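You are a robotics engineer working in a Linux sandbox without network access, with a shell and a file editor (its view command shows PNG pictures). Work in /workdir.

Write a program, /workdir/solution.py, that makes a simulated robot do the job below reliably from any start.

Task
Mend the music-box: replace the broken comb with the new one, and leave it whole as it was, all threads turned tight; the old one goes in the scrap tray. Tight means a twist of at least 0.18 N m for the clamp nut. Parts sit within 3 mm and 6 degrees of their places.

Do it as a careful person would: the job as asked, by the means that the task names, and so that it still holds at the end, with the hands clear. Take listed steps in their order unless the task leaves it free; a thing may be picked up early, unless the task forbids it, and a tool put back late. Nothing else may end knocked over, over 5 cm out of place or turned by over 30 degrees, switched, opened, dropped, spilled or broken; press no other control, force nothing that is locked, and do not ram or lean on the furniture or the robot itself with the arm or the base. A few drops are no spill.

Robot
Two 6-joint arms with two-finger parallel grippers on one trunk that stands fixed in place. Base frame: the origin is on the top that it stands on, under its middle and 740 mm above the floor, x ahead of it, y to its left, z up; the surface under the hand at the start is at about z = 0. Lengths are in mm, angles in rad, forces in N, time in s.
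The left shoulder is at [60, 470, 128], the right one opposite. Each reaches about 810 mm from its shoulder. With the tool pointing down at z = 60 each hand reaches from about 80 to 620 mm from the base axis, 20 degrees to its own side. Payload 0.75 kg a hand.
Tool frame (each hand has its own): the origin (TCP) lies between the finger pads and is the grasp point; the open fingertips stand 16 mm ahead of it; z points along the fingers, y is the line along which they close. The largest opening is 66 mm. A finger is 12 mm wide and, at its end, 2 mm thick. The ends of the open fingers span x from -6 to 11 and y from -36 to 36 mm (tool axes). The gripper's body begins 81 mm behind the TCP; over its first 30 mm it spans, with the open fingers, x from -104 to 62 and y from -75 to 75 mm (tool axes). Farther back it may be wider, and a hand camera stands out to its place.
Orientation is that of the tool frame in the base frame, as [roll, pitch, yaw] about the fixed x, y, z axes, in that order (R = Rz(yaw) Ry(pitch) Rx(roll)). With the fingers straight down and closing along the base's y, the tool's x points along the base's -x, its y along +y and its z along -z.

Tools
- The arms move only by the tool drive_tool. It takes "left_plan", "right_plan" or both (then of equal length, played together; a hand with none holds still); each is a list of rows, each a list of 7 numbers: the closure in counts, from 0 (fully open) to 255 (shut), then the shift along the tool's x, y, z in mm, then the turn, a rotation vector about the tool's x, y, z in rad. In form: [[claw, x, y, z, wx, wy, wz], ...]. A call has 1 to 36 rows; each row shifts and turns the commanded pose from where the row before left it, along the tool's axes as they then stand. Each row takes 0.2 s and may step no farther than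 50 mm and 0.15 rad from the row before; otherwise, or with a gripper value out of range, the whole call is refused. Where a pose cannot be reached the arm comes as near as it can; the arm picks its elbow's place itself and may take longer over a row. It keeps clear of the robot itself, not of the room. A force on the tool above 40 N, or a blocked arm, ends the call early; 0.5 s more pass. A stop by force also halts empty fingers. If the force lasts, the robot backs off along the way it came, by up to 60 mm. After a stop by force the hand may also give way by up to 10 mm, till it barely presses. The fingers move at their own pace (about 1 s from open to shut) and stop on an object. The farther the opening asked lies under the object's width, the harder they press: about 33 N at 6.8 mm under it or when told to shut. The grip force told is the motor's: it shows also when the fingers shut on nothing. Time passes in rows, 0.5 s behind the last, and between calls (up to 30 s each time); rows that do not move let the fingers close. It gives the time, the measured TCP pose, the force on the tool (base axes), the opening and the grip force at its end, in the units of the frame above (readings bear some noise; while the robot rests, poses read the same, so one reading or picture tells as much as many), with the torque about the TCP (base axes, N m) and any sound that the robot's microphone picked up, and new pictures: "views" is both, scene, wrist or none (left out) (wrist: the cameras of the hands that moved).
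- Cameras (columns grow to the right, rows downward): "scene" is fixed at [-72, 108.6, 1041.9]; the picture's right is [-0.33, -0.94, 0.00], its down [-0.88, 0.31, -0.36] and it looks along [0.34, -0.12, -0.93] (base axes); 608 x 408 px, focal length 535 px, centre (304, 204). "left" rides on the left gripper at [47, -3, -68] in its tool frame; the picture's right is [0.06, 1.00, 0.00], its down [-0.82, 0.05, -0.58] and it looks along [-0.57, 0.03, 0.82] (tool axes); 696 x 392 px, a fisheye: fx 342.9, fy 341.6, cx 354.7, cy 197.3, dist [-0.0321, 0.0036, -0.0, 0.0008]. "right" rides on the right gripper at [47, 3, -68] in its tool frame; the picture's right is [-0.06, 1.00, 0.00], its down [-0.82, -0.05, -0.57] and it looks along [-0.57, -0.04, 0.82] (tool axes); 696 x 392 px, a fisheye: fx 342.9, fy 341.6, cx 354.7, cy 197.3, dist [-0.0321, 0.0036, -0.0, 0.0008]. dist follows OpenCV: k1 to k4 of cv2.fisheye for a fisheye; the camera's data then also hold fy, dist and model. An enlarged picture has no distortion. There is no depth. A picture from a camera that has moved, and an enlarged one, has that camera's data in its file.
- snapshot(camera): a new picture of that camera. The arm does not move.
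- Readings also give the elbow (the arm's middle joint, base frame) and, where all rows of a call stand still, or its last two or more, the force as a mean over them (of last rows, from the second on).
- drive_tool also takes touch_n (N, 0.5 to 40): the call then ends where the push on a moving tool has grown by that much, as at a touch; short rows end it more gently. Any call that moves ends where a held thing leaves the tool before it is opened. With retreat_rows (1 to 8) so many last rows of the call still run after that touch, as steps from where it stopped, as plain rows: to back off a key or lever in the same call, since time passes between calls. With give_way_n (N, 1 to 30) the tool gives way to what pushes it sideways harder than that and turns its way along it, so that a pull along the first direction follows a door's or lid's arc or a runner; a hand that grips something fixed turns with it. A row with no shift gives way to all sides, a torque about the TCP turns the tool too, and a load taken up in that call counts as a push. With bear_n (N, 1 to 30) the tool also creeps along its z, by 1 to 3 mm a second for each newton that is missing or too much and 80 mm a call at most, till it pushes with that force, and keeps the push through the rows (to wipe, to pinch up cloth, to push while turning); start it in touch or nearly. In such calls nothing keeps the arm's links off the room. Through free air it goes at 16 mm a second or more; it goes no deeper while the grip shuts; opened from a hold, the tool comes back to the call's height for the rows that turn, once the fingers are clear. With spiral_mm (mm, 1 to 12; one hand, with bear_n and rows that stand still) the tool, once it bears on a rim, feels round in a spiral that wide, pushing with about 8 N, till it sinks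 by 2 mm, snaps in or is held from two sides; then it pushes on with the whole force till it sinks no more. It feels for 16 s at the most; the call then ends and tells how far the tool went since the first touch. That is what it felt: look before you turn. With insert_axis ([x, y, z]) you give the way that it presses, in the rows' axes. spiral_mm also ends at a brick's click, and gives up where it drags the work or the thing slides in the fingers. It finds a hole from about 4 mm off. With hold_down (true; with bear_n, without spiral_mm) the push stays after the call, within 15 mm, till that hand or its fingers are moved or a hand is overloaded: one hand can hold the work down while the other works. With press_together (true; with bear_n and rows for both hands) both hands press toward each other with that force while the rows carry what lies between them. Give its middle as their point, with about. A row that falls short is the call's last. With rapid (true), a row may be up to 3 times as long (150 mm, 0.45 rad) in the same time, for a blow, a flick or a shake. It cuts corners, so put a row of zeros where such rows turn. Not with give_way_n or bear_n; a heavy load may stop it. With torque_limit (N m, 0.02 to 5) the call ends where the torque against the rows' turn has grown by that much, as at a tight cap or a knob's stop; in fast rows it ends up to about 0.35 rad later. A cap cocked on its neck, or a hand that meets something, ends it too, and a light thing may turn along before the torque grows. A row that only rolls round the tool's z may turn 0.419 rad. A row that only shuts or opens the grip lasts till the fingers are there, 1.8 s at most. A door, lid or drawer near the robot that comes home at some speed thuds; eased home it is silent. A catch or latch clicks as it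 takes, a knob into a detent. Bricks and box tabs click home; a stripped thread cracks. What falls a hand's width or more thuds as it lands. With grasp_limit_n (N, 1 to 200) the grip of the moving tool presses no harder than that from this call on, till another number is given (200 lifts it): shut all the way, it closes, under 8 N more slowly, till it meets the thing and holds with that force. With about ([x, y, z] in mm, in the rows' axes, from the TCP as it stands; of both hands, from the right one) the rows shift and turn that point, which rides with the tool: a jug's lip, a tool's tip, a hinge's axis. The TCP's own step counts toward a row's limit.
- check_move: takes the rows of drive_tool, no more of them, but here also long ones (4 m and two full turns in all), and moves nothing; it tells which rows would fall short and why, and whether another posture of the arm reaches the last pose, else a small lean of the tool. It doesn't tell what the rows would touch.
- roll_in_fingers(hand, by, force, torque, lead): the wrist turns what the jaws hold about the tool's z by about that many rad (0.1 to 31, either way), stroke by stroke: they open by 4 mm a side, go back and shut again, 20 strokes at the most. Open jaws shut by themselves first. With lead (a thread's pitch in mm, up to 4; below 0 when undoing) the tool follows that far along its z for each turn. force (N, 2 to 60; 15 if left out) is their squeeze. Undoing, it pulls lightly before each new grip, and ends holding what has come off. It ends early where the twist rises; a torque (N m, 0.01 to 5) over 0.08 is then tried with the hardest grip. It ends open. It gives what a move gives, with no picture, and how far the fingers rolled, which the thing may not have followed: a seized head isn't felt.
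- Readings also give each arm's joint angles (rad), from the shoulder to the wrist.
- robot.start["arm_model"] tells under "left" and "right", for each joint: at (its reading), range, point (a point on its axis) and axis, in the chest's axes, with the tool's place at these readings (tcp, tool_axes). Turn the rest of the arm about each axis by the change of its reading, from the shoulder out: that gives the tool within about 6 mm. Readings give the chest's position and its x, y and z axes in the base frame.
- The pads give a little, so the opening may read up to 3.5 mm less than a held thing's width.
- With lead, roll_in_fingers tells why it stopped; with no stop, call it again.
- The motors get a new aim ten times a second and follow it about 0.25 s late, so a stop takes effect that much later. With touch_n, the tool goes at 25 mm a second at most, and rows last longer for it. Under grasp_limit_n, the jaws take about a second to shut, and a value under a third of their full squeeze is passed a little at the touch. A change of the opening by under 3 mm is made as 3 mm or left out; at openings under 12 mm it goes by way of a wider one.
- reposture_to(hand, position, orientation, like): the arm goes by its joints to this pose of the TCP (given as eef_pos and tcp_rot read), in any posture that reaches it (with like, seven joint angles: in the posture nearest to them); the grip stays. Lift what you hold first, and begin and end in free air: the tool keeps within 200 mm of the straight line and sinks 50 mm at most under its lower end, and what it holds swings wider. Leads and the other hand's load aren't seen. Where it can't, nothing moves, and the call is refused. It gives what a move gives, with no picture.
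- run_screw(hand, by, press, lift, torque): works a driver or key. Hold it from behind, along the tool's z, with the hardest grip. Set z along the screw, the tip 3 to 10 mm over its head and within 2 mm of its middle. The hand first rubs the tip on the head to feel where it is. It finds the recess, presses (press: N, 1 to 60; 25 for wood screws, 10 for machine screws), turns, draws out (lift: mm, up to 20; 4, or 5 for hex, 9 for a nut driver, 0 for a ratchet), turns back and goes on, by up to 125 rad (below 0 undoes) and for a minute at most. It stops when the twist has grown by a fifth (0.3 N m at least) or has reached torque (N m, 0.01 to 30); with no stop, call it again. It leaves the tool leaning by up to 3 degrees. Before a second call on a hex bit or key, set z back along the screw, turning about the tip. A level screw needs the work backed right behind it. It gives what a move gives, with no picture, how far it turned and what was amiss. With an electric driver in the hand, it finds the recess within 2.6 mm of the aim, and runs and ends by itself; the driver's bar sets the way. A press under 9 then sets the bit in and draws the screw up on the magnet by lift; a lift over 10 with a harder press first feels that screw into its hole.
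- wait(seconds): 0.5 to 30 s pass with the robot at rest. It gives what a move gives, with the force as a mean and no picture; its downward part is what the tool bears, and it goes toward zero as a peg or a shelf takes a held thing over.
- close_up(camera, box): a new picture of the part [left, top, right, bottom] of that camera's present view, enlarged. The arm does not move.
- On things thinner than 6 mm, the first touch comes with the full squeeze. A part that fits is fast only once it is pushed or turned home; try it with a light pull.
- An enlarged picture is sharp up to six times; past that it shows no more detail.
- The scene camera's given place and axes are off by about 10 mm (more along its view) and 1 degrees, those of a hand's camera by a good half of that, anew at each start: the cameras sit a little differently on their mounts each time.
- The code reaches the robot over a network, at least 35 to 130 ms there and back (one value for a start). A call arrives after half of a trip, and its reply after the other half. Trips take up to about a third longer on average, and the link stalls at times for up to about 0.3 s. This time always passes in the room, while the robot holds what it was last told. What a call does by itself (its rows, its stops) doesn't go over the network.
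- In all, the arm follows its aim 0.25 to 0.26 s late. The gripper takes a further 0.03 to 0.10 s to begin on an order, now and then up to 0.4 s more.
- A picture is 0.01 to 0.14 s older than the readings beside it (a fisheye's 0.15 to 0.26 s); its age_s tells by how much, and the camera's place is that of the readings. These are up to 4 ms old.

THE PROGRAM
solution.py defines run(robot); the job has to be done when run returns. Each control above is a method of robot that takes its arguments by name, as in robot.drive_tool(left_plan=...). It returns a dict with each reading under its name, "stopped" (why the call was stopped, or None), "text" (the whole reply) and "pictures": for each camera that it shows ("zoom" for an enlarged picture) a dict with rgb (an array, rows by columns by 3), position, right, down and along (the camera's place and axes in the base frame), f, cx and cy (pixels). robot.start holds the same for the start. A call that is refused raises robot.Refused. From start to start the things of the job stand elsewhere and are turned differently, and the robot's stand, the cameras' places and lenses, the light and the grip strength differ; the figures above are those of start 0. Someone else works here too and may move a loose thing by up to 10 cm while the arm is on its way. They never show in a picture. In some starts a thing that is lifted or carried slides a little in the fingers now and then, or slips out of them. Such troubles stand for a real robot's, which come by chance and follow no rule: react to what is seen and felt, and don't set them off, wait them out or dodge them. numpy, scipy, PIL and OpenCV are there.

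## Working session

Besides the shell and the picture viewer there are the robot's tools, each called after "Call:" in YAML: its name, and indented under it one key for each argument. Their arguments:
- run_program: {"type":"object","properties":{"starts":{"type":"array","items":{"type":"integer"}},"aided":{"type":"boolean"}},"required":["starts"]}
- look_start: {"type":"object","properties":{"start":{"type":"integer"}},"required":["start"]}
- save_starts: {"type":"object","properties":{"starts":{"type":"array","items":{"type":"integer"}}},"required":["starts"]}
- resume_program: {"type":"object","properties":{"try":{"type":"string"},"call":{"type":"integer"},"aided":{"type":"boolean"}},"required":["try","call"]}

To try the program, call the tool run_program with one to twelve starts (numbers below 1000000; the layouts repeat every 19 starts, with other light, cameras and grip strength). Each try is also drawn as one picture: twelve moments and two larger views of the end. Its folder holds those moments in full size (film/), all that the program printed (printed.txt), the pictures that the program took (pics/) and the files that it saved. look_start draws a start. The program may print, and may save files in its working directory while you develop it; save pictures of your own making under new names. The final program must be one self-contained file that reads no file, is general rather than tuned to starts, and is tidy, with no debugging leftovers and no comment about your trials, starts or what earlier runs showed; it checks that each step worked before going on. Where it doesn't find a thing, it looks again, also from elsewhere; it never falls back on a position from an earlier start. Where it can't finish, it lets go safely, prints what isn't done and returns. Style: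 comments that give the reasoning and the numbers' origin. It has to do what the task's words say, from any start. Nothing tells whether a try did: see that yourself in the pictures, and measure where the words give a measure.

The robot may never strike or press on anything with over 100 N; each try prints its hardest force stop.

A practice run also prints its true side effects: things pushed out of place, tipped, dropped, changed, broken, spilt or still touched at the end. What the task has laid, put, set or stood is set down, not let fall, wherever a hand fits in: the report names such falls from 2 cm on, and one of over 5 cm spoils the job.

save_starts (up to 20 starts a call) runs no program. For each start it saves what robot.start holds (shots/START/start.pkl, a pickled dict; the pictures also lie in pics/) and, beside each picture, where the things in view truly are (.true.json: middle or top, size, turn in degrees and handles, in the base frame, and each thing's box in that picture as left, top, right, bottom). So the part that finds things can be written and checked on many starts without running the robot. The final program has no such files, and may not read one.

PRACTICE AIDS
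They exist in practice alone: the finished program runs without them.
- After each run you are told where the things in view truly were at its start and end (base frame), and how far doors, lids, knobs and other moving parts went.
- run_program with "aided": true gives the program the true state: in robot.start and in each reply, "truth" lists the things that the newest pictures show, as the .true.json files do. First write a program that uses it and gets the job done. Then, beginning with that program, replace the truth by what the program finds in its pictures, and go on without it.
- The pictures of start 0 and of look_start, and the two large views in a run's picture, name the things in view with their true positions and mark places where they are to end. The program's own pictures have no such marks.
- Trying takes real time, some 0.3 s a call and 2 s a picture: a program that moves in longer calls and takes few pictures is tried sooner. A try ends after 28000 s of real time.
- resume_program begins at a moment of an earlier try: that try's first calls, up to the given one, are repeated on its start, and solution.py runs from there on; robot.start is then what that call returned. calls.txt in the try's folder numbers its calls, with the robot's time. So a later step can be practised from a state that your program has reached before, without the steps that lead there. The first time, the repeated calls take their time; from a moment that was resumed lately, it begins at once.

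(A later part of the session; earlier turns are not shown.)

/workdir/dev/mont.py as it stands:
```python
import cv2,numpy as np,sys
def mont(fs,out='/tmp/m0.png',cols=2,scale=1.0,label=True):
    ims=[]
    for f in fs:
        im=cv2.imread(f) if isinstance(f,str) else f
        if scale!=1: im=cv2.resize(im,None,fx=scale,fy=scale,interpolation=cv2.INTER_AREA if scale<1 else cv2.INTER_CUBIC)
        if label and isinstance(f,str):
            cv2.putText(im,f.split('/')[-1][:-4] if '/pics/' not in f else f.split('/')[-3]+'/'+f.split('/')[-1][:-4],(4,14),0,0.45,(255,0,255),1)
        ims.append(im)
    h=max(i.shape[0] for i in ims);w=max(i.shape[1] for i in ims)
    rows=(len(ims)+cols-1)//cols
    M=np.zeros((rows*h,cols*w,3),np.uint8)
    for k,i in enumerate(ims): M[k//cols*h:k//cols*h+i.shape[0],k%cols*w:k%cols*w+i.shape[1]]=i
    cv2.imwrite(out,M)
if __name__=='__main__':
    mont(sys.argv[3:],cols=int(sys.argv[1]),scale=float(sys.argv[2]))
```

```bash
cd /workdir && cat src/60_handling.py | sed -n 1,360p
```

```text
# ---------------------------------------------------------------- getting about, taking and putting

# From this height of the TCP a hand's camera takes in most of the box.
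OVERVIEW = 200.0
ASIDES = ((0, 0), (0, 70), (0, -70), (-70, 0))
# The corners of the fingertips when they are open for a part.
TIP_SPOTS = np.array([[x, y, TIP] for x in (-8, 12) for y in (-24, 0, 24)], float)
# The TCP as seen from the middle of the shut fingertips.
FROM_TIPS = shift(-3, 0, -TIP)
# The lowest corners of the gripper's body.
BODY_SPOTS = np.array([[x, y, -81] for x in (-104, -20, 62) for y in (-75, 0, 75)], float)


def underside(part, pitch=20.0):
    """Points on a part's lower faces, that far apart at the most."""
    def spread(a, b):
        return np.linspace(a, b, math.ceil((b - a) / pitch) + 1)
    return np.array([[x, y, block[4]] for block in part.blocks for x in spread(*block[:2]) for y in spread(*block[2:4])])


def stud_points(height):
    return np.array([[end * STUD_X, STUD_Y, height] for end in (-1, 1)])


def open_fingers(width):
    """Points on the fingers when they are open for a part of that width."""
    root, tip = FINGER[0], FINGER[1]
    levels = [(k, *(tip + k * (root - tip))[1:]) for k in (0, 0.15, 0.3, 0.46, 0.6, 1)]
    return np.array([[x, side * (width / 2 + 5.5 + y), z] for k, back, z in levels
                     for x in (-2 - 12 * k, 3, 9 + 6 * k) for y in (0, back) for side in (-1, 1)])


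class Handling(World):
    """The moves that every step is made of."""

    # Room under a hand on its way: this allows for the arm's sag and for a comb that droops.
    clearance = 18.0

    def obstacles(self, points, but):
        """For each block of the other things: the height of its top, and how far the points are beside it (or within it)."""
        for thing in self.things:
            if thing is not but and thing.known:
                x, y, _ = apply(inverse(thing.place), points).T
                for x0, x1, y0, y1, _, top in thing.bulk:
                    dx, dy = np.maximum(x0 - x, x - x1), np.maximum(y0 - y, y - y1)
                    beside = np.where((dx > 0) & (dy > 0), np.hypot(dx, dy), np.maximum(dx, dy))
                    yield apply(thing.place, np.column_stack([x.clip(x0, x1), y.clip(y0, y1), 0 * x + top]))[:, 2], beside

    def floor_under(self, points, but=None, margin=30.0):
        """The height of what stands under or near each point. The margin covers the readings' error."""
        tops = (top * (beside < margin) for top, beside in self.obstacles(points, but))
        return functools.reduce(np.maximum, tops, np.zeros(len(points)))

    def room(self, part, grip):
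        """How much room the open fingers have round a part, up to 5 mm."""
        points = apply(part.tool_at(grip), np.concatenate([open_fingers(part.width_at(grip)), BODY_SPOTS]))
        # A part that seems to end just over the table in truth stands on it.
        lowest = apply(part.place, underside(part))[:, 2].min()
        if points[:, 2].min() < (lowest if lowest < 10 else 0) - 1:
            return -20.0
        return min(5.0, *(np.maximum(beside, 3 * (points[:, 2] - top + 1)).min() for top, beside in self.obstacles(points, part)))

    def travel(self, hand, target):
        """Goes to a pose, with the other hand out of the way."""
        for other in self.hands:
            if other is not hand:
                self.rest(other)
        self.go(hand, target)

    def go(self, hand, target):
        """Goes to a pose over whatever lies between. A load is carried slowly and no higher than it must be."""
        part = self.load(hand)
        spots = np.concatenate([TIP_SPOTS, BODY_SPOTS] + ([apply(part.local, underside(part))] if part else []))
        target = hand.within_reach(target)
        way = [hand.tool, *map(hand.within_reach, hand.way_to(target)[1:])]
        ends = way[0][2, 3], target[2, 3]
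        heights = []
        for place in way:
            points = apply(place, spots)
            needed = place[2, 3] + (self.floor_under(points, part) + self.clearance - points[:, 2]).max()
            heights.append(max(needed, max(ends) if part is None else min(ends)))
        heights = [max(heights[max(k - 1, 0):k + 2]) for k in range(len(way))]
        way = [shift(z=z - place[2, 3]) @ place for z, place in zip(heights, way)] + [target]
        way = [hand.as_read(hand.within_reach(place)) for place in (way if part else way[:-2:2] + way[-2:])]
        stopped = hand.glide(way, *((21.0, 0.115) if part else (45.0, 0.14)))
        self.check_hold(hand)
        if stopped:
            # Whatever it met, it gets off it upward and keeps higher from now on.
            self.clearance += 10
            hand.nudge(z=40, step=8)
            raise Trouble(f'the {hand.side} arm was stopped on its way')
        if np.linalg.norm((hand.read - way[-1])[:3, 3]) > 30:
            if part is None and hand.tool[2, 3] > 130:
                hand.unwind()
            raise Trouble(f'the {hand.side} arm has not got to the end of its way')

    def rest(self, hand):
        """Takes a hand out to its own side, clear of the other arm and of the scene camera's view."""
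        if np.linalg.norm((hand.read - hand.resting)[:3, 3]) > 40:
            self.go(hand, hand.resting)

    def hover_over(self, hand, point, heading, aside=(0, 0), height=OVERVIEW):
        """The fingers leave the view clear from under the camera to 80 mm behind the TCP."""
        if np.hypot(*point[:2]) < 130:
            heading = math.atan2(point[1], point[0])
        target = shift(*aside) @ downward([*point[:2], height], heading) @ shift(25)
        # It keeps in front of the trunk and off the leaflet.
        target[0, 3] = np.clip(target[0, 3], 40, 400)
        target[:2, 3] *= max(1, 150 / np.hypot(*target[:2, 3]))
        self.travel(hand, target)

    def find(self, hand, thing):
        """Sees a thing from where the hand is, or else from above and from round about."""
        if self.see(hand, thing):
            return
        heading = heading_of(hand.tool)
        # Seen along its length, the box only tells where it is by its end.
        along = 100 * math.cos(heading - heading_of(thing.place)) * (thing is self.box)
        for aside in ASIDES:
            self.hover_over(hand, apply(thing.place, [along, 0, 0]), heading, aside)
            if self.see(hand, thing):
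                return
        thing.lost_by = hand
        raise Trouble(f'the {thing.name} is not where it was')

    def lookouts(self, thing):
        """Takes a hand to one place after another from where a thing may show, and gives that hand and the place.

        First comes where the thing last was, then where the scene camera hints at it, and then the whole table.
        """
        if thing.lost_by:
            hand, last = thing.lost_by, laid_flat(thing.place, 0)
            hand.open_to(OPENING)
            heading = heading_of(hand.tool)
            for aside in ASIDES:
                self.hover_over(hand, last[:3, 3], heading, aside)
                yield hand, last
        for hand in self.hands:
            self.rest(hand)
        hints = self.hints(thing)[:3]
        everywhere = [flat(x, y, math.pi / 2) for y in (-400, -250, -100, 100, 250, 400) for x in (220, 400)]
        for guess, aside in [(hint, aside) for aside in ASIDES[:3] for hint in hints] + [(spot, (0, 0)) for spot in everywhere]:
            hand = min(self.hands, key=lambda h: h.distance(guess[:3, 3]))
            # The picture is widest across the camera's side.
            tools = [guess @ downward([0, 0, 0], end * math.pi / 2) for end in (-1, 1)]
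            across = min(tools, key=lambda tool: abs(hand.roll_for(tool)))
            self.hover_over(hand, guess[:3, 3], heading_of(across), aside)
            yield hand, guess

    def locate(self, thing):
        """Finds a thing that stands on the table."""
        last = thing.local
        for hand, guess in self.lookouts(thing):
            thing.local, thing.seen_by = guess, None
            if self.see_standing(hand, thing, self.without_others(self.look(hand), thing)):
                thing.lost_by = None
                return
            thing.local = last
        raise Trouble(f'the {thing.name} is nowhere to be seen')

    def retrieve(self, part):
        """Finds a part that has got away. What looks like it from above is then looked at from close by."""
        part.give(None)
        part.seen_by, tried = None, []
        for hand, last in self.lookouts(part):
            found = self.fallen(hand, part, last[:3, 3], 120, 2.0, tried)
            if found:
                middle = found[2][:3, 3]
                tried.append(found[2])
                height = max(middle[2] + (70 if isinstance(part, Nut) else 110), self.floor_under(middle[None], part, 60)[0] + 45)
                self.hover_over(hand, middle, heading_of(hand.tool), height=height)
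                close = self.fallen(hand, part, middle, 20, 1.0)
                # Nothing else looks this much like a long part, and from close by it may not all be in the picture.
                plain = not isinstance(part, Nut) and found[0] > part.convincing + 0.2
                if not plain or close and close[0] > found[0] - 0.15:
                    found = close
            # Far ahead it takes more, as it could be one of the leaflet's pictures.
            if found and found[0] > part.convincing + 0.15 * (found[2][0, 3] > 410):
                self.settle(part, *found[1:])
                part.seen_by, part.lost_by = hand, None
                return
        raise Trouble(f'the {part.name} is nowhere to be seen')

    def fallen(self, hand, part, point, reach, step, but=()):
        """The likeliest way in which a part lies near a point, by a new picture: its score, posture and place, or None."""
        view = self.look(hand)
        near = [thing for thing in (self.box, self.tray) if np.linalg.norm(thing.place[:2, 3] - point[:2]) < 260]
        any(self.see_standing(hand, thing, view) for thing in near)
        for other in self.things:
            if other is not part and other.known and type(other) is type(part):
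                view = view.without(other.place, other.blocks)
        found = []
        for posture in part.postures:
            part.lie(posture)
            # The bar stays on its edge only on the table, and plumb.
            plumb = posture and isinstance(part, Bar)
            doubt = [10, 10, 2, 0.01, 0.01, 0.1] if plumb else [10, 10, 8] + [0.2 if isinstance(part, Comb) else 0.1] * 3
            for height in (2, 25, 45, 62) if self.box in near and not plumb else (2,):
                fits = self.sweep(view, part, np.r_[point[:2], height], reach, part.headings(), step, doubt)
                if posture == 1 and isinstance(part, Nut):
                    # Seen edge on, a nut's two sides are easily mixed up.
                    fits += [fit([(view, self.model(part))], f.place @ flat(0, 0, math.pi), doubt, WIDE) for f in fits[:2]]
                # Of two fits that are as good, the one that leans less is the likelier.
                found += [(f.score - 0.2 * tilt_of(f.place), posture, f.place) for f in fits if self.may_be(view, part, f)
                          and self.can_lie(part, f.place)]
        if isinstance(part, Comb) and self.box in near:
            found += [(f.score, 1, f.place) for f in self.ladders(view, part, step)]
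        found = sorted((f for f in found if all(apart(f[2], other) > 15 for other in but)), key=lambda f: -f[0])
        self.note(hand, 'fallen', part, found)
        return found[0] if found else None

    def ladders(self, view, comb, step):
        """Fits of a comb that stands like a ladder. The studs leave it free only along the box."""
        comb.lie(1)
        likely = self.box.place @ shift(0, -24, PLATE[5])
        headings = heading_of(likely) + np.radians(range(-10, 11, 5))
        fits = self.sweep(view, comb, likely[:3, 3], 30, headings, step, [10, 10, 4, 0.06, 0.02, 0.1])
        return [f for f in fits if self.may_be(view, comb, f)
                and np.abs(as_twist(inverse(likely) @ f.place) / [40, 12, 12, 0.25, 0.12, 0.25]).max() < 1]

    def lies_free(self, part, place):
        return not self.floor_under(apply(place, underside(part, 5)), part, 4).any()

    def can_lie(self, part, place):
        """Whether a part at this place is neither in the air nor within something, and has something to lean on if it leans."""
        points = apply(place, underside(part, 5))
        over = points[:, 2] - self.floor_under(points, part, 1)
        return over.min() < 15 and np.median(over) > -15 and tilt_of(place) < (0.25 if self.lies_free(part, place) else 0.9)

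    def settle(self, part, posture, place):
        """Works out what a part that was seen at this place lies on."""
        part.lie(posture)
        place = facing_as_before(part, place)
        floors = self.floor_under(apply(place, underside(part, 5)), part, 1)
        height = floors[floors < place[2, 3] + 6].max(initial=0)
        # A tilt shows the less well, the narrower the part is.
        unseen = np.maximum(0.07, 1.7 / underside(part)[:, :2].max(0))
        level = np.linalg.norm(place[2, :2] / unseen) < 1 and abs(place[2, 3] - height) < 6
        if level and not height or self.lies_free(part, place):
            part.give(None, laid_flat(place, 0))
        else:
            holder = min((self.box, self.tray), key=lambda thing: apart(thing.place, place) - 50 * (thing is self.box))
            part.give(holder, inverse(holder.place) @ (laid_flat(place, height) if level else place))

    def line_up(self, hand, thing, aim, miss, rounds=6):
        """Takes the hand to aim(), looking at the thing after each move, till miss() is under 1 or the rounds are up."""
        for _ in range(12):
            self.find(hand, thing)
            target = aim()
            if hand.strain(target, 0) > 1.01:
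                raise Trouble(f"the {thing.name} is out of the {hand.side} hand's reach")
            off = as_twist(inverse(target) @ hand.tool)
            if apart(hand.tool, target) > 20 or abs((hand.tool - target)[2, 3]) > 50 or abs(off[5]) > 0.2:
                self.travel(hand, shift(z=30) @ target)
                continue
            rounds -= 1
            # The demands ease as the rounds go by.
            if miss(off) < 1 + 0.1 * (5 - rounds) or rounds < 0:
                return
            # Each approach scatters anew, so a small error is only made up in part.
            hand.approach(target, 1.0 if np.linalg.norm(off[:3]) > 3 else 0.7)
        raise Trouble(f'the {hand.side} hand does not get to the {thing.name}')

    def reach_for(self, hand, part, grip):
        """Puts the open fingers round a part."""
        part.width = part.width_at(grip)
        hand.open_to(part.width + 11)
        first_look = part.tool_at(grip)
        if part.on_studs and not isinstance(part, Nut):
            # The first look is from over the box's end.
            first_look = first_look @ shift(120 - abs(grip[0, 3]))
        if apart(first_look, hand.tool) > 40 or part.holder is None:
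            height = OVERVIEW if part.holder else 100 if isinstance(part, Nut) else 150
            self.travel(hand, shift(z=height - first_look[2, 3]) @ first_look)
        # A comb's ledge is come at from outside.
        outside = shift(6 if isinstance(part, Comb) else 0)
        askew = 0.3 if not part.swing else 0.06 if isinstance(part, Nut) else 0.015
        self.line_up(hand, part, lambda: shift(z=15) @ part.tool_at(grip) @ outside,
                     lambda off: np.abs(off / [1.5, 1.0, 4, 0.02, 0.02, askew]).max())
        if isinstance(part, Comb):
            self.nestle(hand, part, grip)
            return
        for gain in (1.0, 0.6):
            high = (hand.tool - part.tool_at(grip))[2, 3]
            if high > 1.2 and hand.nudge(z=-gain * high, step=3, touch_n=10.0):
                hand.nudge(z=2)
                break
        for _ in range(2 * (isinstance(part, Nut) and not part.posture and not part.on_studs)):
            # The pads end 3 mm behind the TCP. A nut that is held near there tips in them, and then misses its thread.
            if not -1.8 < (inverse(part.tool_at(grip)) @ hand.tool)[0, 3] < 0.9:
                hand.creep(part.tool_at(grip) @ shift(-0.3), 0.7, step=2)
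        self.note(hand, 'down', part, as_twist(inverse(part.tool_at(grip)) @ hand.tool))

    def nestle(self, hand, comb, grip):
        """Slides a finger's flank up to the teeth's plate.

        The tips stay off the table: touching, they would jam. Coming in too high, the flank would ride up on the plate.
        """
        stopped = hand.creep(comb.place @ grip @ shift(5, 0, -1.5), step=3)
        for attempt in range(8):
            if stopped:
                raise Trouble(f'the fingers have met something beside the {comb.name}')
            if not self.see(hand, comb):
                raise Trouble(f'the {comb.name} does not show between the fingers')
            off = as_twist(inverse(comb.place @ grip) @ hand.tool)
            self.note(hand, 'nestle', comb, off)
            good = off[0] < 0.7 and abs(off[1]) < 2.2 and (-1.3 if off[0] > -0.4 else -0.7) < off[2] < 1.1
            if attempt and good or attempt == 7:
                return
            target = comb.place @ grip @ shift(-0.5 if off[0] < 0 else -1.2, off[1] / 2, 0.2)
            # Small corrections would overshoot, if the joints were led through the whole of their drag.
            stopped = hand.creep(target, 0.7 if attempt else 1.0, step=2)

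    def shut_on(self, hand, part, grip):
        hand.open_to(0)
        gap = hand.gap
        # On a comb's ledge the jaws read within 0.7 mm, unless a finger has jammed.
        if abs(gap - part.width) > (0.85 if isinstance(part, Comb) and not part.is_ladder else 2.5):
            self.let_go(hand, part)
            part.lost_by = None if part.on_studs else hand
            raise Trouble(f'the jaws shut to {gap:.1f} mm on the {part.name}')
        # A part that is pushed against the studs would jam on them.
        hand.relax()
        part.give(hand)
        if isinstance(part, Nut) or part.is_ladder:
            # The jaws centre it and square it up.
            part.local = shift(z=part.local[2, 3] - inverse(grip)[2, 3]) @ inverse(grip)
        part.as_gripped = part.local

    def take(self, hand, part, grip):
        """Picks a part up, clear of what is round it. A comb that hangs badly is put back while it is still low."""
        part.failed.append((hand, grip))
        self.reach_for(hand, part, grip)
        holder, place, on_studs, seated = part.holder, part.place, part.on_studs, part.seated
        self.shut_on(hand, part, grip)
        self.look(hand)
        if isinstance(part, Nut):
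            # One that a finger has tipped up can be clamped askew, and would spring out of the jaws later.
            askew = not part.shows and not part.posture and tilt_of(place) < 0.1
        else:
            # Wrenched round by over 1.3 degrees, a comb binds on the studs.
            askew = isinstance(part, Comb) and on_studs and abs(turn_vector(part.local @ grip)[2]) > 0.023
        # That is not seen for sure, so a third try goes ahead anyway.
        if askew and len(part.failed) < 3:
            part.give(holder)
            part.place, part.lost_by = place, None if on_studs else hand
            self.let_go(hand, part)
            raise Trouble(f'the {part.name} is not square in the fingers')
        wedged = isinstance(part, Comb) and self.is_wedged(part)
        if wedged:
            self.draw_out(hand, part)
        elif not seated and not isinstance(part, Nut):
            self.unhook(hand, part)
        self.lift(hand, 12)
        self.look(hand)
        # A comb that is well pinched hangs within a degree or two.
        if isinstance(part, Comb) and not wedged and np.abs(turn_vector(part.local @ grip)[1:]).max() > 0.05:
            self.set_down(hand, place, holder)
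```

```bash
cd /workdir && ls runs/085_start168 runs/085_start168/film; ls runs/085_start168/pics | tail -20; tail -30 runs/085_start168/calls.txt | cut -c1-160
```

```text
runs/085_start168:
calls.txt
film
film.png
pics
printed.txt
solution.py

runs/085_start168/film:
00_0s.png
01_21s.png
02_41s.png
03_67s.png
04_98s.png
05_124s.png
06_165s.png
07_209s.png
08_261s.png
09_322s.png
10_425s.png
11_497s.png
308_left.json
308_left.png
311_left.json
311_left.png
314_left.json
314_left.png
318_left.json
318_left.png
321_left.json
321_left.png
324_left.json
324_left.png
327_left.json
327_left.png
330_scene.json
330_scene.png
333_right.json
333_right.png
336_right.json
336_right.png
267 408.3 s drive_tool
268 409.4 s wait
269 409.4 s snapshot
270 414.3 s drive_tool
271 415.3 s wait
272 415.4 s snapshot
273 419.4 s drive_tool
274 420.5 s wait
275 420.5 s snapshot
276 425.3 s drive_tool
277 426.4 s wait
278 426.4 s snapshot
279 430.9 s drive_tool
280 431.9 s wait
281 431.9 s snapshot
282 435.9 s drive_tool
283 437.0 s wait
284 437.0 s snapshot
285 441.3 s drive_tool
286 442.3 s wait
287 442.4 s snapshot
288 447.9 s drive_tool
289 448.0 s snapshot
290 454.4 s drive_tool
291 455.4 s wait
292 455.5 s snapshot
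293 460.5 s drive_tool
294 461.5 s wait
295 461.6 s snapshot
296 496.7 s drive_tool
```

```bash
cd /workdir && cat src/60_handling.py | sed -n 360,690p
```

```text
            self.set_down(hand, place, holder)
            part.lost_by = hand if tilt_of(place) > 0.07 else None
            raise Trouble(f'the {part.name} does not hang well in the fingers')
        # Its far end may droop or hang on a stud, so each stage is measured.
        for _ in range(5):
            points = apply(part.place, underside(part, 5))
            wanted = 12 + (self.floor_under(points, part, 10) - points[:, 2]).max()
            if wanted < 4:
                break
            self.lift(hand, min(wanted, 26))
            self.look(hand)
        part.failed.clear()

    def is_wedged(self, comb):
        """Whether a comb has slid off the bed with its teeth under the cylinder."""
        x, y, z = apply(inverse(self.box.place) @ comb.place, [0, COMB_TEETH[3], COMB_TEETH[5]])
        facing = abs(wrap(heading_of(comb.place) - heading_of(self.box.place))) < 0.4
        return facing and abs(x) < 100 and 22 < y < 48 and z < 42

    def draw_out(self, hand, comb):
        """A wedged comb has a stud behind it. It is raised like a ladder, with its teeth sliding back on the plate.
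        At 40 degrees its back is level with the stud's tip, and it can be drawn out over that."""
        start, ends = inverse(self.box.place) @ comb.place, [[0, COMB_BACK[2], 0], [0, *COMB_TEETH[3:5]]]
        for more in np.linspace(0, 0.7 - tilt_of(start), 5)[1:]:
            raised = start @ twist([0, 0, 0, -more, 0, 0])
            rear, tip = apply(start, ends) - apply(raised, ends)
            hand.creep(self.box.place @ shift(0, rear[1] + 0.5, tip[2] + 6 * more) @ raised @ inverse(comb.local), 0.7, step=2)
            self.see(hand, self.box)
            self.note(hand, 'ladder', comb, np.r_[apply(inverse(self.box.place) @ comb.place, ends).ravel(), tilt_of(comb.place)])
        hand.creep(comb.place @ shift(0, -20, 4) @ inverse(comb.local), step=2)
        self.check_hold(hand)

    def unhook(self, hand, part):
        """A long part that has fallen with a hole on a stud is cocked, and binds there: a straight pull would lift the box.
        So it is levelled about that hole, with no point of it going down, and eased up the stud."""
        for _ in range(6):
            holes = apply(part.place @ inverse(part.seat), stud_points(part.seat[2, 3]))
            studs = apply(self.box.place, stud_points(STUD_TOP))
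            hooked = [hole for hole in holes for stud in studs if np.linalg.norm((hole - stud)[:2]) < 6 and hole[2] < stud[2] + 2]
            self.note(hand, 'unhook', part, np.r_[apply(inverse(self.box.place), holes).ravel(), tilt_of(part.place) * 57.3])
            if not hooked:
                return
            level = shift(*hooked[0]) @ pose(levelling(part.place)) @ shift(*-hooked[0]) @ part.place
            rise = (apply(part.place, underside(part)) - apply(level, underside(part)))[:, 2].max()
            hand.creep(shift(z=rise) @ level @ inverse(part.local), step=2, turn_step=0.02)
            self.lift(hand, 6)
            self.see(hand, self.box)

    def lift(self, hand, height):
        hand.creep(shift(z=height) @ hand.tool, step=2.5)
        self.check_hold(hand)

    def let_go(self, hand, part):
        """Opens the jaws and takes them up and away."""
        clear = hand.tool @ shift(2 if isinstance(part, Comb) else 0)
        # On the table, a ladder is let down by the finger that is under it.
        hand.open_to(OPENING if part.is_ladder and part.holder is None else part.width + 12)
        # An arm that was pushing sideways strays once it is free, and a finger would drag the part up. So it rises by stages.
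        for rise in (1.5, 4, 7, 30)[:3 + part.is_ladder]:
            self.note(hand, 'let go', part, (inverse(clear) @ hand.tool)[:3, 3])
            hand.creep(clear @ shift(z=-rise), 0.7, step=3)
        hand.nudge(z=26, step=9)
        self.note(hand, 'gone', part, (inverse(clear) @ hand.tool)[:3, 3])

    def foot(self, hand):
        """The height of the load's underside where the fingers hold it."""
        part = self.load(hand)
        return apply(part.place, apply(inverse(part.local), [0, 0, TIP]) * [1, 1, 0])[2]

    def lower(self, hand, height, highest):
        """Goes down till the load's foot is at that height, or meets something.

        The joints' friction can pass for a touch. So one that comes above the highest likely height has to come thrice.
        """
        early = 0
        for _ in range(5):
            way = self.foot(hand) - height
            if way < 0.6:
                break
            # 6 N lie just over what the joints' friction adds to the reading during a steady descent.
            stopped = hand.nudge(z=-way, step=1.0, touch_n=6.0)
            self.check_hold(hand)
            early += bool(stopped)
            if stopped and (self.foot(hand) < highest or early == 3):
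                break

    def set_down(self, hand, place, holder=None):
        """Lowers the load from just above onto its place, and lets go."""
        part = self.load(hand)
        self.lower(hand, place[2, 3] - 15, place[2, 3] + 5)
        self.note(hand, 'set down', part, np.array([self.foot(hand) - place[2, 3]]))
        lies = laid_flat(part.place, place[2, 3])
        part.give(holder)
        part.place, part.seen_by = lies, hand
        self.let_go(hand, part)

    def ways(self, part, places):
        """The hands and grips that serve a part at all these places, easiest first."""
        options = [(max(hand.strain(place @ grip) for place in places), hand, grip) for hand in self.hands for grip in part.grips]
        return [(hand, grip) for strain, hand, grip in sorted(options, key=lambda option: option[0]) if strain < 1]

    def ways_out(self, part):
        """The hands and grips that can take a part from where it lies. Room for the fingers counts more than ease,
        and one that has failed thrice makes way for the others."""
        options = [(hand.strain(part.tool_at(grip)), self.room(part, grip), hand, grip)
                   for hand in self.hands for grip in part.holds() if hand.strain(part.tool_at(grip), 0) < 1]
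        options.sort(key=lambda o: o[0] + (o[0] > 1) - o[1] / 5 + 1.5 * (part.misses(*o[2:]) // 3))
        return [(hand, grip) for _, room, hand, grip in options if room > options[0][1] - 2]

    def is_bare(self, points, but, margin):
        """Whether a hand can work low over these points. The trunk, the arms' feet and the leaflet stand round the table."""
        return (np.hypot(*points[:, :2].T).min() > 110 and points[:, 0].max() < 420 and np.abs(points[:, 1]).max() < 540
                and min(hand.distance(point) for hand in self.hands for point in points) > 130
                and np.all(self.floor_under(points, but, margin) <= np.maximum(points[:, 2] - 15, 0)))

    def free_spot(self, part, ways, suits=None):
        """The nearest suitable spot on the bare table to which one of these ways can take a part, with that hand and grip."""
        now = part.place
        spots = [flat(x, y, heading_of(now) + turned) for x in range(10, 331, 20) for y in range(-440, 441, 20)
                 for turned in np.radians(range(-180, 180, 20))]
        spots.sort(key=lambda spot: apart(spot, now) + 60 * abs(wrap(heading_of(spot) - heading_of(now))))
        outline = np.concatenate([underside(part), *(apply(grip, TIP_SPOTS) for grip in part.grips)])
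        for margin, ease, ahead in ((40, 0.92, 315), (25, 0.97, 315), (10, 1.02, 340)):
            for spot in spots:
                points, tcps = apply(spot, outline), apply(spot, [grip[:3, 3] for grip in part.grips])
                # The gripper reaches 105 mm from the TCP, and must keep off the trunk, the arms' feet and the leaflet.
                if np.hypot(*tcps[:, :2].T).min() < 175 or tcps[:, 0].max() > ahead or points[:, 0].max() > ahead + 35:
                    continue
                if min(hand.distance(tcp) for hand in self.hands for tcp in tcps) < 200:
                    continue
                if self.floor_under(points, part, margin).any():
                    continue
                able = next(((hand, grip) for hand, grip in ways if hand.strain(spot @ grip) < ease), None)
                if able and (suits is None or suits(spot, ease)):
                    return spot, *able
        raise Trouble(f'there is no room to put the {part.name} down')

    def put_at(self, hand, spot):
        part = self.load(hand)
        self.travel(hand, shift(z=22) @ spot @ inverse(part.local))
        self.set_down(hand, spot)
        if isinstance(part, Nut) or part.is_ladder:
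            # It may have toppled.
            part.lost_by = hand
            self.retrieve(part)
        else:
            self.find(hand, part)

    def shift_to(self, part, suits):
        spot, hand, grip = self.free_spot(part, self.ways_out(part), suits)
        self.take(hand, part, grip)
        self.put_at(hand, spot)

    def lay_aside(self, part, onward):
        """Puts a part on the table, at a spot from which it can be taken to one of the onward places."""
        self.shift_to(part, lambda spot, ease: any(
            hand.strain(spot @ grip) < ease for place in onward for hand, grip in self.ways(part, [spot, place])))

    def turner(self, nut, spot, ease=1.0):
        """The hand that has reach and room to give a nut at this spot a quarter turn, or None.

        The hand slants across its arm. Slanting along it, the wrist would straighten and flip over.
        """
        first = spot @ nut.turning_grip()
        tools = [first, first @ twist([0, 0, 0, 0, -math.pi / 2, 0])]
        if self.is_bare(np.concatenate([apply(tool, BODY_SPOTS) for tool in tools]), nut, 15):
            for hand in self.hands:
                if 0.9 < abs(hand.roll_for(first)) < 2.0 and max(map(hand.strain, tools)) < ease:
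                    return hand
        return None

    def stand_up(self, nut):
        """Turns a fallen nut upright on the table, a quarter turn at a time."""
        for _ in range(6):
            if not nut.posture:
                return
            if nut.posture == 2 and nut.holder is None:
                # On its face it can be taken from any side.
                nut.local = max((nut.local @ flat(0, 0, turned) for turned in np.radians(range(0, 360, 20))),
                                key=lambda spot: self.turner(nut, spot) is not None)
            hand = nut.holder is None and self.turner(nut, nut.place)
            if not hand:
                self.shift_to(nut, lambda spot, ease: self.turner(nut, spot, ease - 0.05))
                continue
            spot, shape = nut.place, nut.shape
            self.take(hand, nut, nut.turning_grip())
            nut.lie(nut.posture - 1)
            nut.local = nut.as_gripped = nut.local @ shape @ inverse(nut.shape)
            self.put_at(hand, spot)
        raise Trouble(f'the {nut.name} does not stand upright')

    def freer_side(self, part):
        """Which way along its own y a long part has more room."""
        def crowding(side):
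            return self.floor_under(apply(part.place, underside(part) + [0, 18 * side, 0]), part, 5).sum()
        return min((-1, 1), key=crowding)

    def push(self, hand, part, way):
        """Moves the fingertips by a shift along a part's axes, and looks where that has left the part."""
        # Sideways, the joints' friction alone can read as over 15 N.
        hand.creep(shift(*part.place[:3, :3] @ way) @ hand.tool, step=2.5, touch_n=28.0)
        hand.nudge(z=30, step=6)
        part.lost_by = hand
        self.retrieve(part)

    def tip_over(self, bar):
        """Lays the bar flat when it stands on its edge: the shut fingertips bear on its top and draw it to the freer side."""
        hand, side = bar.seen_by, self.freer_side(bar)
        tools = [bar.place @ downward([0, 2 * side, BAR_ON_EDGE[5]], end * math.pi / 2) @ FROM_TIPS for end in (-1, 1)]
        tool = min(tools, key=hand.strain)
        hand.open_to(0)
        self.travel(hand, shift(z=30) @ tool)
        hand.approach(shift(z=10) @ tool)
        hand.nudge(z=-20, step=1.0, touch_n=6.0)
        # Once its top has gone 8 mm, it falls by itself.
        self.push(hand, bar, [0, 20 * side, -2])

    def lay_down(self, comb):
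        """Takes a comb that stands like a ladder off the box, and lays it flat on the table."""
        ways = self.ways_out(comb)
        if not ways:
            raise Trouble(f"the {comb.name} is out of the hands' reach")
        hand, grip = ways[0]
        spot = self.free_spot(comb, ways[:1], lambda spot, _: self.is_bare(apply(spot @ grip, BODY_SPOTS), comb, 15))[0]

        def behind_it(height):
            return shift(z=height) @ comb.place @ grip @ shift(z=-30)
        comb.failed.append((hand, grip))
        hand.open_to(comb.width + 22)
        self.travel(hand, behind_it(65))
        self.line_up(hand, self.box, lambda: behind_it(25), lambda off: np.abs(off[:3]).max() / 3)
        hand.creep(behind_it(0), step=3)
        hand.creep(comb.place @ grip, step=3, touch_n=12.0)
        self.shut_on(hand, comb, grip)
        self.lift(hand, 55)
        comb.failed.clear()
        self.put_at(hand, spot)

    def has_room(self, part, moved):
        """Whether a hand could freely take a part, once that has been moved this way."""
        return any(hand.strain(part.place @ moved @ grip, 0.5) < 1 and self.room(part, moved @ grip) > 4
                   for hand in self.hands for grip in part.holds())

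    def pusher(self, part, lane):
        """A hand that can lead its shut fingertips along a lane, with its pose at the start in the part's frame; or None.
        Near its own shoulder a hand has to slant."""
        back = lane[0] - lane[-1]
        for slant, turned, hand in itertools.product((0, 0.4), np.radians((0, 180, 90, -90)), self.hands):
            outward = pose(turn(slant * unit(np.cross([0, 0, 1], lane[0] - [*hand.shoulder, 0]))))
            tool = outward @ downward([0, 0, 0], math.atan2(back[1], back[0]) + turned) @ FROM_TIPS
            body = np.concatenate([apply(shift(*point) @ tool, BODY_SPOTS) for point in lane])
            if (max(hand.strain(shift(*point) @ tool, 0.5) for point in lane) < 1
                    and np.all(self.floor_under(body, part, 10) < body[:, 2] - 10)):
                return hand, inverse(part.place) @ shift(*lane[0]) @ tool
        return None

    def shove(self, part):
        """Slides a long part to where a hand has room and reach to take it, by the shortest way."""
        side = self.freer_side(part)
        y = part.grips[0][1, 3] + 5 * side
        # The fingertips start 14 mm off an end, which swings out a little when it is pushed, or off the back.
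        pushes = [([74 * end, y, 3], [-end, 0.1 * side, 0]) for end in (-1, 1)] + [([0, part.blocks[0][2] - 14, 3], [0, 1, 0])]
        for way, (start, along) in itertools.product(range(30, 181, 30), np.array(pushes)):
            moved = shift(*way * along.round())
            lane = apply(part.place, start + np.outer(np.linspace(0, way + 15, 7), along))
            ends = apply(part.place @ moved, underside(part))
            points = np.concatenate([lane, ends])
            # The trunk's foot is 60 mm in radius, and an arm's 90.
            if (np.hypot(*points[:, :2].T).min() < 65 or min(hand.distance(at) for hand in self.hands for at in points) < 100
                    or self.floor_under(lane, part, 8).any() or self.floor_under(ends, part, -4).any()):
                continue
            pusher = self.has_room(part, moved) and self.pusher(part, lane)
            if pusher:
                self.slide(part, *pusher, (way + 15) * along)
                return

    def slide(self, part, hand, start, way):
        hand.open_to(32)
        self.travel(hand, shift(z=130) @ part.place @ start)
        self.line_up(hand, part, lambda: shift(z=28) @ part.place @ start, lambda off: np.abs(off[:3]).max() / 2.5)
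        hand.open_to(0)
        hand.creep(part.place @ start, step=2, touch_n=10.0)
        self.push(hand, part, way)

    def bring(self, part, places):
        """Takes a part in a hand and grip that serve for one of these places; if none does, by way of the table."""
        def options():
            if not part.swing:
                part.local = part.local @ flat(0, 0, heading_of(places[0]) - heading_of(part.place))
            least = min(-1, max(self.room(part, grip) for grip in part.holds()) - 1)
            return [(hand, grip, place) for place in places for hand, grip in self.ways(part, [part.place, place])
                    if self.room(part, grip) > least and part.misses(hand, grip) < 3]
        if part.posture:
            raise Trouble(f'the {part.name} does not lie flat')
        for _ in range(3):
            if part.holder is None and not isinstance(part, Nut) and not self.has_room(part, np.eye(4)):
                self.shove(part)
        if not options() or isinstance(part, Nut) and tilt_of(part.local) > 0.1:
            self.lay_aside(part, places)
        if not options() or part.posture:
            raise Trouble(f'the {part.name} cannot be taken as it lies')
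        hand, grip, place = min(options(), key=lambda o: max(o[0].strain(o[2] @ o[1]), o[0].strain(part.place @ o[1])))
        self.take(hand, part, grip)
        return hand, grip, place

    def free_hands(self):
        """Sets down what a hand still holds, and gets empty fingers clear of what they were at."""
        for hand in self.hands:
            part = self.load(hand)
            if part:
                grip = inverse(part.local)
                self.put_at(hand, self.free_spot(part, [(hand, grip)])[0])
            elif hand.tool[2, 3] < 120:
                hand.open_to(36)
                hand.nudge(z=30, step=6)

    def recover(self):
        self.free_hands()
        for thing in self.things:
            if thing.lost_by:
                (self.retrieve if isinstance(thing, Part) else self.locate)(thing)
        if self.bar.posture:
            self.tip_over(self.bar)
        for comb in (self.old, self.new):
            if comb.is_ladder:
                self.lay_down(comb)
```

```bash
cd /workdir && cat src/70_job.py
```

```text
# ---------------------------------------------------------------- the job

# The thread's pitch, and how far a nut travels on it.
PITCH, THREAD = 1.0, 6.0
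# A stroke of the wrist runs from this roll to its opposite.
STROKE = 2.3
# The 0.18 N m asked for and a little more. The stop leaves out the wrist's friction and comes late, which adds 0.1 N m.
# The pads slip at 0.3 to 0.4 N m, and they then walk off the nut, so they must not be asked for more.
TIGHT = 0.21
ATTEMPTS = 12


class Job(Handling):

    def get_ready(self):
        """Finds everything before anything is taken apart."""
        for hand in self.hands:
            self.rest(hand)
        for hand in self.hands:
            if not hand.calibrated:
                hand.calibrate()
        for thing in (self.box, self.tray, self.new):
            if not thing.known:
                self.locate(thing)

    def way_to_nut(self, nut):
        ways = self.ways(nut, [nut.place, self.box.place @ nut.rest])
        if not ways:
            raise Trouble(f"the {nut.name} is out of the hands' reach")
        return ways[0]

    def regrip(self, hand, nut, roll):
        """Takes a new grip on a nut at that roll of the wrist."""
        hand.open_to(nut.width + 12)
        hand.roll(roll - hand.roll_for(hand.read))
        off = (nut.place @ nut.grips[0] - hand.tool)[:3, 3]
        self.note(hand, 'regrip', nut, off)
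        # Each stroke centres the hand on the nut, so only a drift in height has to be made up.
        if abs(off[2]) > 2:
            hand.nudge(z=0.55 * off[2])
        hand.open_to(0)
        if abs(hand.gap - nut.width) > 2.5:
            raise Trouble(f'the jaws shut to {hand.gap:.1f} mm on the {nut.name}')

    def stroke(self, hand, nut, roll, **options):
        """Turns a nut till the wrist is at that roll. Tells whether the torque stopped it."""
        start = hand.roll_for(hand.read)
        stopped = hand.roll(roll - start, rise=PITCH * (roll - start) / math.tau, **options)
        turned = hand.roll_for(hand.read) - start
        nut.local = shift(z=PITCH * turned / math.tau) @ nut.local
        self.note(hand, 'stroke', nut, np.r_[turned, nut.raised, hand.gap])
        if hand.gap < nut.width - 4 or stopped and 'torque' not in stopped:
            raise Trouble(f'the fingers have come off the {nut.name}')
        return bool(stopped)

    def comes_off(self, hand):
        """Pulls at a nut, with too little force to move the box. Friction alone reads as up to 9 N while the arm rises."""
        start, told = hand.read[2, 3], hand.aim[2, 3]
        while hand.reading('force')[2] > -13 and hand.aim[2, 3] - told < 22:
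            hand.nudge(z=2.5, step=1.25)
            self.note(hand, 'pull', self.box, np.r_[hand.read[2, 3] - start])
            if hand.read[2, 3] - start > 3.5:
                return True
        hand.nudge(z=hand.read[2, 3] - hand.aim[2, 3], step=3)
        return False

    def unscrew(self, hand, nut):
        """Turns a nut off its stud, and ends holding it."""
        hand.relax()
        for _ in range(15):
            self.regrip(hand, nut, -STROKE)
            if nut.raised < THREAD - 1:
                self.stroke(hand, nut, STROKE)
                continue
            # A nut that is pressed down sticks at the end of its thread.
            hand.nudge(z=3)
            self.stroke(hand, nut, STROKE, torque_limit=TIGHT)
            if nut.raised < THREAD + 0.3:
                hand.nudge(z=-3)
            elif self.comes_off(hand):
                nut.give(hand, inverse(nut.grips[0]))
                nut.as_gripped = nut.local
                self.lift(hand, 10)
                return
        raise Trouble(f'the {nut.name} does not come off')

    def take_off(self, nut):
        if not nut.on_studs:
            # One that has fallen on the box or into the tray must not stay in the way.
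            if nut.holder and np.linalg.norm((nut.place - self.box.place @ nut.rest)[:3, 3]) > 15:
                self.lay_aside(nut, [self.box.place @ nut.seat])
            return
        hand, grip = self.way_to_nut(nut)
        self.reach_for(hand, nut, grip)
        self.unscrew(hand, nut)

        def over_rest(height):
            return shift(z=height) @ self.box.place @ nut.rest @ inverse(nut.local)
        self.travel(hand, over_rest(50))
        self.line_up(hand, self.box, lambda: over_rest(12), lambda off: np.abs(off / [3, 3, 5, 0.03, 0.03, 0.3]).max())
        self.set_down(hand, self.box.place @ nut.rest, self.box)
        self.find(hand, nut)

    def take_off_bar(self):
        if self.bar.holder is self.box:
            self.lay_aside(self.bar, [self.box.place @ BAR_SEAT])

    def scrap(self):
        comb = self.old
        if comb.holder is not self.tray or tilt_of(comb.local) > 0.1:
            spots = [flat(0, 0, turned, TRAY_FLOOR) @ shift(0, 5) for turned in (0, math.pi)]
            hand, grip, place = self.bring(comb, [self.tray.place @ spot for spot in spots])
            # The fingers need room at the end where they hold it.
            spot = inverse(self.tray.place) @ place @ shift(-7 * np.sign(grip[0, 3]))

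            def over_tray(height):
                return shift(z=height) @ self.tray.place @ spot @ inverse(comb.local)
            self.travel(hand, over_tray(95) @ shift(45))
            self.line_up(hand, self.tray, lambda: over_tray(35), lambda off: np.abs(off / [4, 4, 8, 0.04, 0.04, 0.05]).max())
            self.set_down(hand, self.tray.place @ spot, self.tray)
            self.find(hand, comb)

    def hole_miss(self, part, seat):
        """How far the worse of a held part's holes is from where it would be on that seat."""
        holes = apply(inverse(part.seat), stud_points(part.seat[2, 3]))
        if isinstance(part, Nut):
            holes = np.zeros((1, 3))
        miss = apply(inverse(self.box.place) @ part.place, holes) - apply(seat, holes)
        self.note(part.holder, 'holes', part, miss.ravel())
        return np.linalg.norm(miss[:, :2], axis=1).max()

    def hold_over_studs(self, hand, part, seat):
        def hover():
            return self.box.place @ shift(z=STUD_TOP + 5 - seat[2, 3]) @ seat @ inverse(part.local)
        self.line_up(hand, self.box, hover, lambda off: max(self.hole_miss(part, seat) / 0.7, abs(off[2]) / 2.5))

    def thread_on(self, hand, part):
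        """Lowers the held comb or bar over the studs onto its seat.

        The holes leave half a millimetre, and the pictures can be off by one more. What sight leaves over is found by feel.
        """
        height = part.seat[2, 3]

        def gets_down():
            if height + 3.5 < self.foot(hand) < STUD_TOP - 4:
                # It is on the studs, and only rubs.
                self.lower(hand, height - 4, height + 8)
            # To be this low beside the studs, it would have to be 14 mm off. With the load in the way, the box's
            # height can be seen 6 mm wrong.
            self.see(hand, self.box)
            return self.hole_miss(part, part.seat) < 7 and part.place[2, 3] < height + 8

        # Sight is least sure across the box, so after a miss the aim is moved that way.
        for aside in (0, -2, 2):
            self.hold_over_studs(hand, part, shift(0, aside) @ part.seat)
            self.lower(hand, height - 4, STUD_TOP + 1.5)
            if gets_down():
                return
            hand.feel_down()
            if gets_down():
                return
            self.lift(hand, STUD_TOP + 8 - self.foot(hand))
        raise Trouble(f'the {part.name} does not go onto the studs')

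    def mount(self, part):
        if not part.seated:
            hand, grip, seat = self.bring(part, [self.box.place @ part.seat])
            self.travel(hand, shift(z=96 - seat[2, 3]) @ seat @ inverse(part.local) @ shift(120 - abs(grip[0, 3])))
            self.thread_on(hand, part)
            part.give(self.box, part.seat)
            self.let_go(hand, part)
            self.find(hand, part)
        if not part.seated:
            raise Trouble(f'the {part.name} is not right down on its seat')

    def start_thread(self, hand, nut):
        """Sets the held nut on its stud and gives it a first turn. The jaws stay shut till a pull shows that it has caught.

        The stud's tip finds the hole from 2 mm off. A miss is most likely along the camera's view, the box's y.
        """
        for aside in ((0, 0), (0, 1.2), (0, -1.2), (0, 0), (1.2, 0), (-1.2, 0)):
            self.hold_over_studs(hand, nut, shift(*aside) @ nut.seat)
            if not nut.shows:
                raise Trouble(f'the {nut.name} has gone askew in the fingers')
            self.lower(hand, nut.seat[2, 3] + THREAD - 4, STUD_TOP + 1.5)
            # A nut that stands on the stud's tip is 2 mm higher than one that has gone on. Pressing would cock it.
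            self.see(hand, self.box)
            self.note(hand, 'touch', nut, (inverse(self.box.place @ nut.seat) @ nut.place)[:3, 3])
            if nut.place[2, 3] > nut.seat[2, 3] + THREAD + 1.7:
                hand.nudge(z=8)
                continue
            hand.nudge(z=-2)
            angle = max(-1.5, 0.1 - ROLL_LIMIT - hand.roll_for(hand.read))
            hand.roll(angle, step=0.2, torque_limit=TIGHT)
            self.check_hold(hand)
            if not self.comes_off(hand):
                nut.give(self.box, shift(z=THREAD + PITCH * angle / math.tau) @ nut.seat)
                return
            hand.nudge(z=6)
            hand.roll(-angle)
        raise Trouble(f'the {nut.name} does not catch on its thread')

    def screw_down(self, hand, nut):
        """Turns a nut in till the torque stops the hand."""
        for _ in range(12):
            self.regrip(hand, nut, STROKE)
            # A stop comes a quarter of a second late, so the last turn is made slowly.
            if self.stroke(hand, nut, -STROKE, step=0.15 if nut.raised < 1.6 else 0.35, torque_limit=TIGHT):
                return
        raise Trouble(f'the {nut.name} does not get tight')

    def screw_on(self, nut):
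        if nut.on_studs:
            hand, grip = self.way_to_nut(nut)
        else:
            self.stand_up(nut)
            hand, grip, seat = self.bring(nut, [self.box.place @ nut.seat])
            self.travel(hand, shift(z=28) @ seat @ inverse(nut.local))
            self.start_thread(hand, nut)
            self.screw_down(hand, nut)
            self.let_go(hand, nut)
        # It is tight if it is seen on its seat, and a new, well centred grip meets the torque at once.
        for _ in range(4):
            self.travel(hand, shift(z=25) @ nut.place @ grip)
            self.reach_for(hand, nut, grip)
            seated = nut.seated
            hand.open_to(0)
            stopped = self.stroke(hand, nut, hand.roll_for(hand.read) - 0.7, step=0.06, torque_limit=TIGHT)
            if not stopped:
                self.screw_down(hand, nut)
            self.let_go(hand, nut)
            if stopped and seated:
                return
        raise Trouble(f'the {nut.name} does not go down to the bar')

    def steps(self):
        return [('find the box, the tray and the new comb', self.get_ready),
                *[(f'take off the {nut.name}', functools.partial(self.take_off, nut)) for nut in self.nuts],
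                ('take off the clamp bar', self.take_off_bar),
                ('put the broken comb in the scrap tray', self.scrap),
                ('fit the new comb', functools.partial(self.mount, self.new)),
                ('put back the clamp bar', functools.partial(self.mount, self.bar)),
                *[(f'tighten the {nut.name}', functools.partial(self.screw_on, nut)) for nut in self.nuts[::-1]]]

    def persist(self, step, recover):
        """A step starts from what is known of the things, so after a mishap it can be tried anew. Tells whether it got done."""
        for attempt in range(ATTEMPTS):
            try:
                if attempt:
                    recover()
                step()
                return True
            except Exception as trouble:
                # A refused call, or sums that fail on an odd picture, are mishaps like any other.
                print(f'Trouble: {trouble}.')
        return False

    def withdraw(self):
        """Leaves the hands empty and clear of the work."""
        self.free_hands()
        for hand in self.hands:
            self.rest(hand)


def run(robot):
    job = Job(robot)
    to_do = job.steps()
    while to_do and job.persist(to_do[0][1], job.recover):
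        to_do.pop(0)
    job.persist(job.withdraw, job.free_hands)
    print('Not done: ' + '; '.join(name for name, _ in to_do) + '.' if to_do else 'The music-box is mended.')
```

View /workdir/runs/085_start168/film.png

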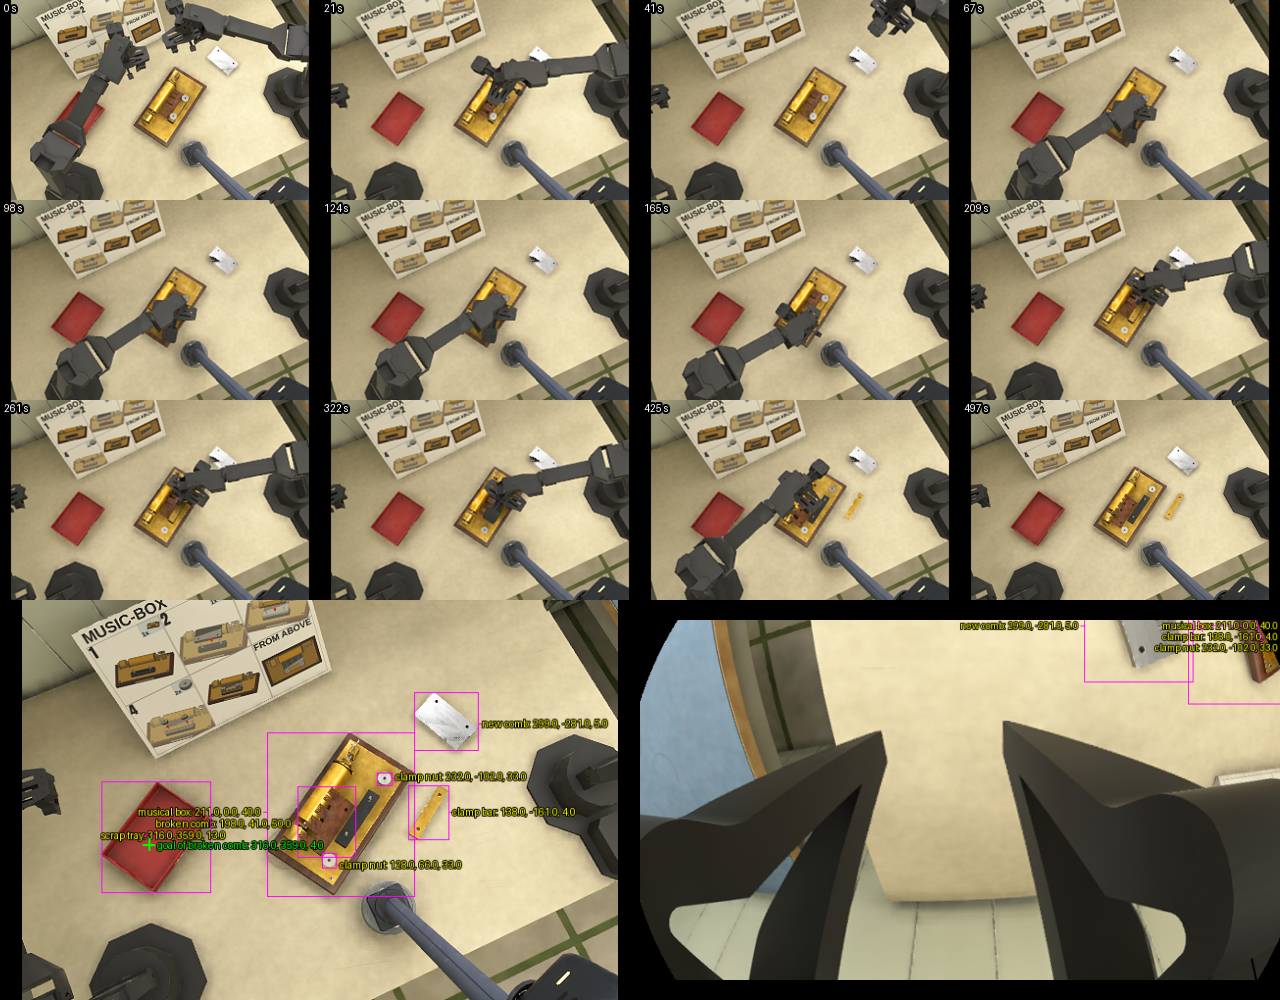

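```bash
cd /workdir && ls runs/085_start168/pics/*.png | tail -24 | xargs -n1 basename | tr '\n' ' '; P=runs/085_start168/pics; python dev/mont.py 2 1.0 $P/308_left.png $P/321_left.png $P/327_left.png $P/333_right.png $P/336_right.png $P/330_scene.png
```

```text
249_right.png 252_right.png 256_right.png 265_right.png 271_left.png 274_left.png 277_left.png 281_left.png 284_left.png 287_left.png 291_left.png 294_left.png 297_left.png 301_left.png 308_left.png 311_left.png 314_left.png 318_left.png 321_left.png 324_left.png 327_left.png 330_scene.png 333_right.png 336_right.png 
```

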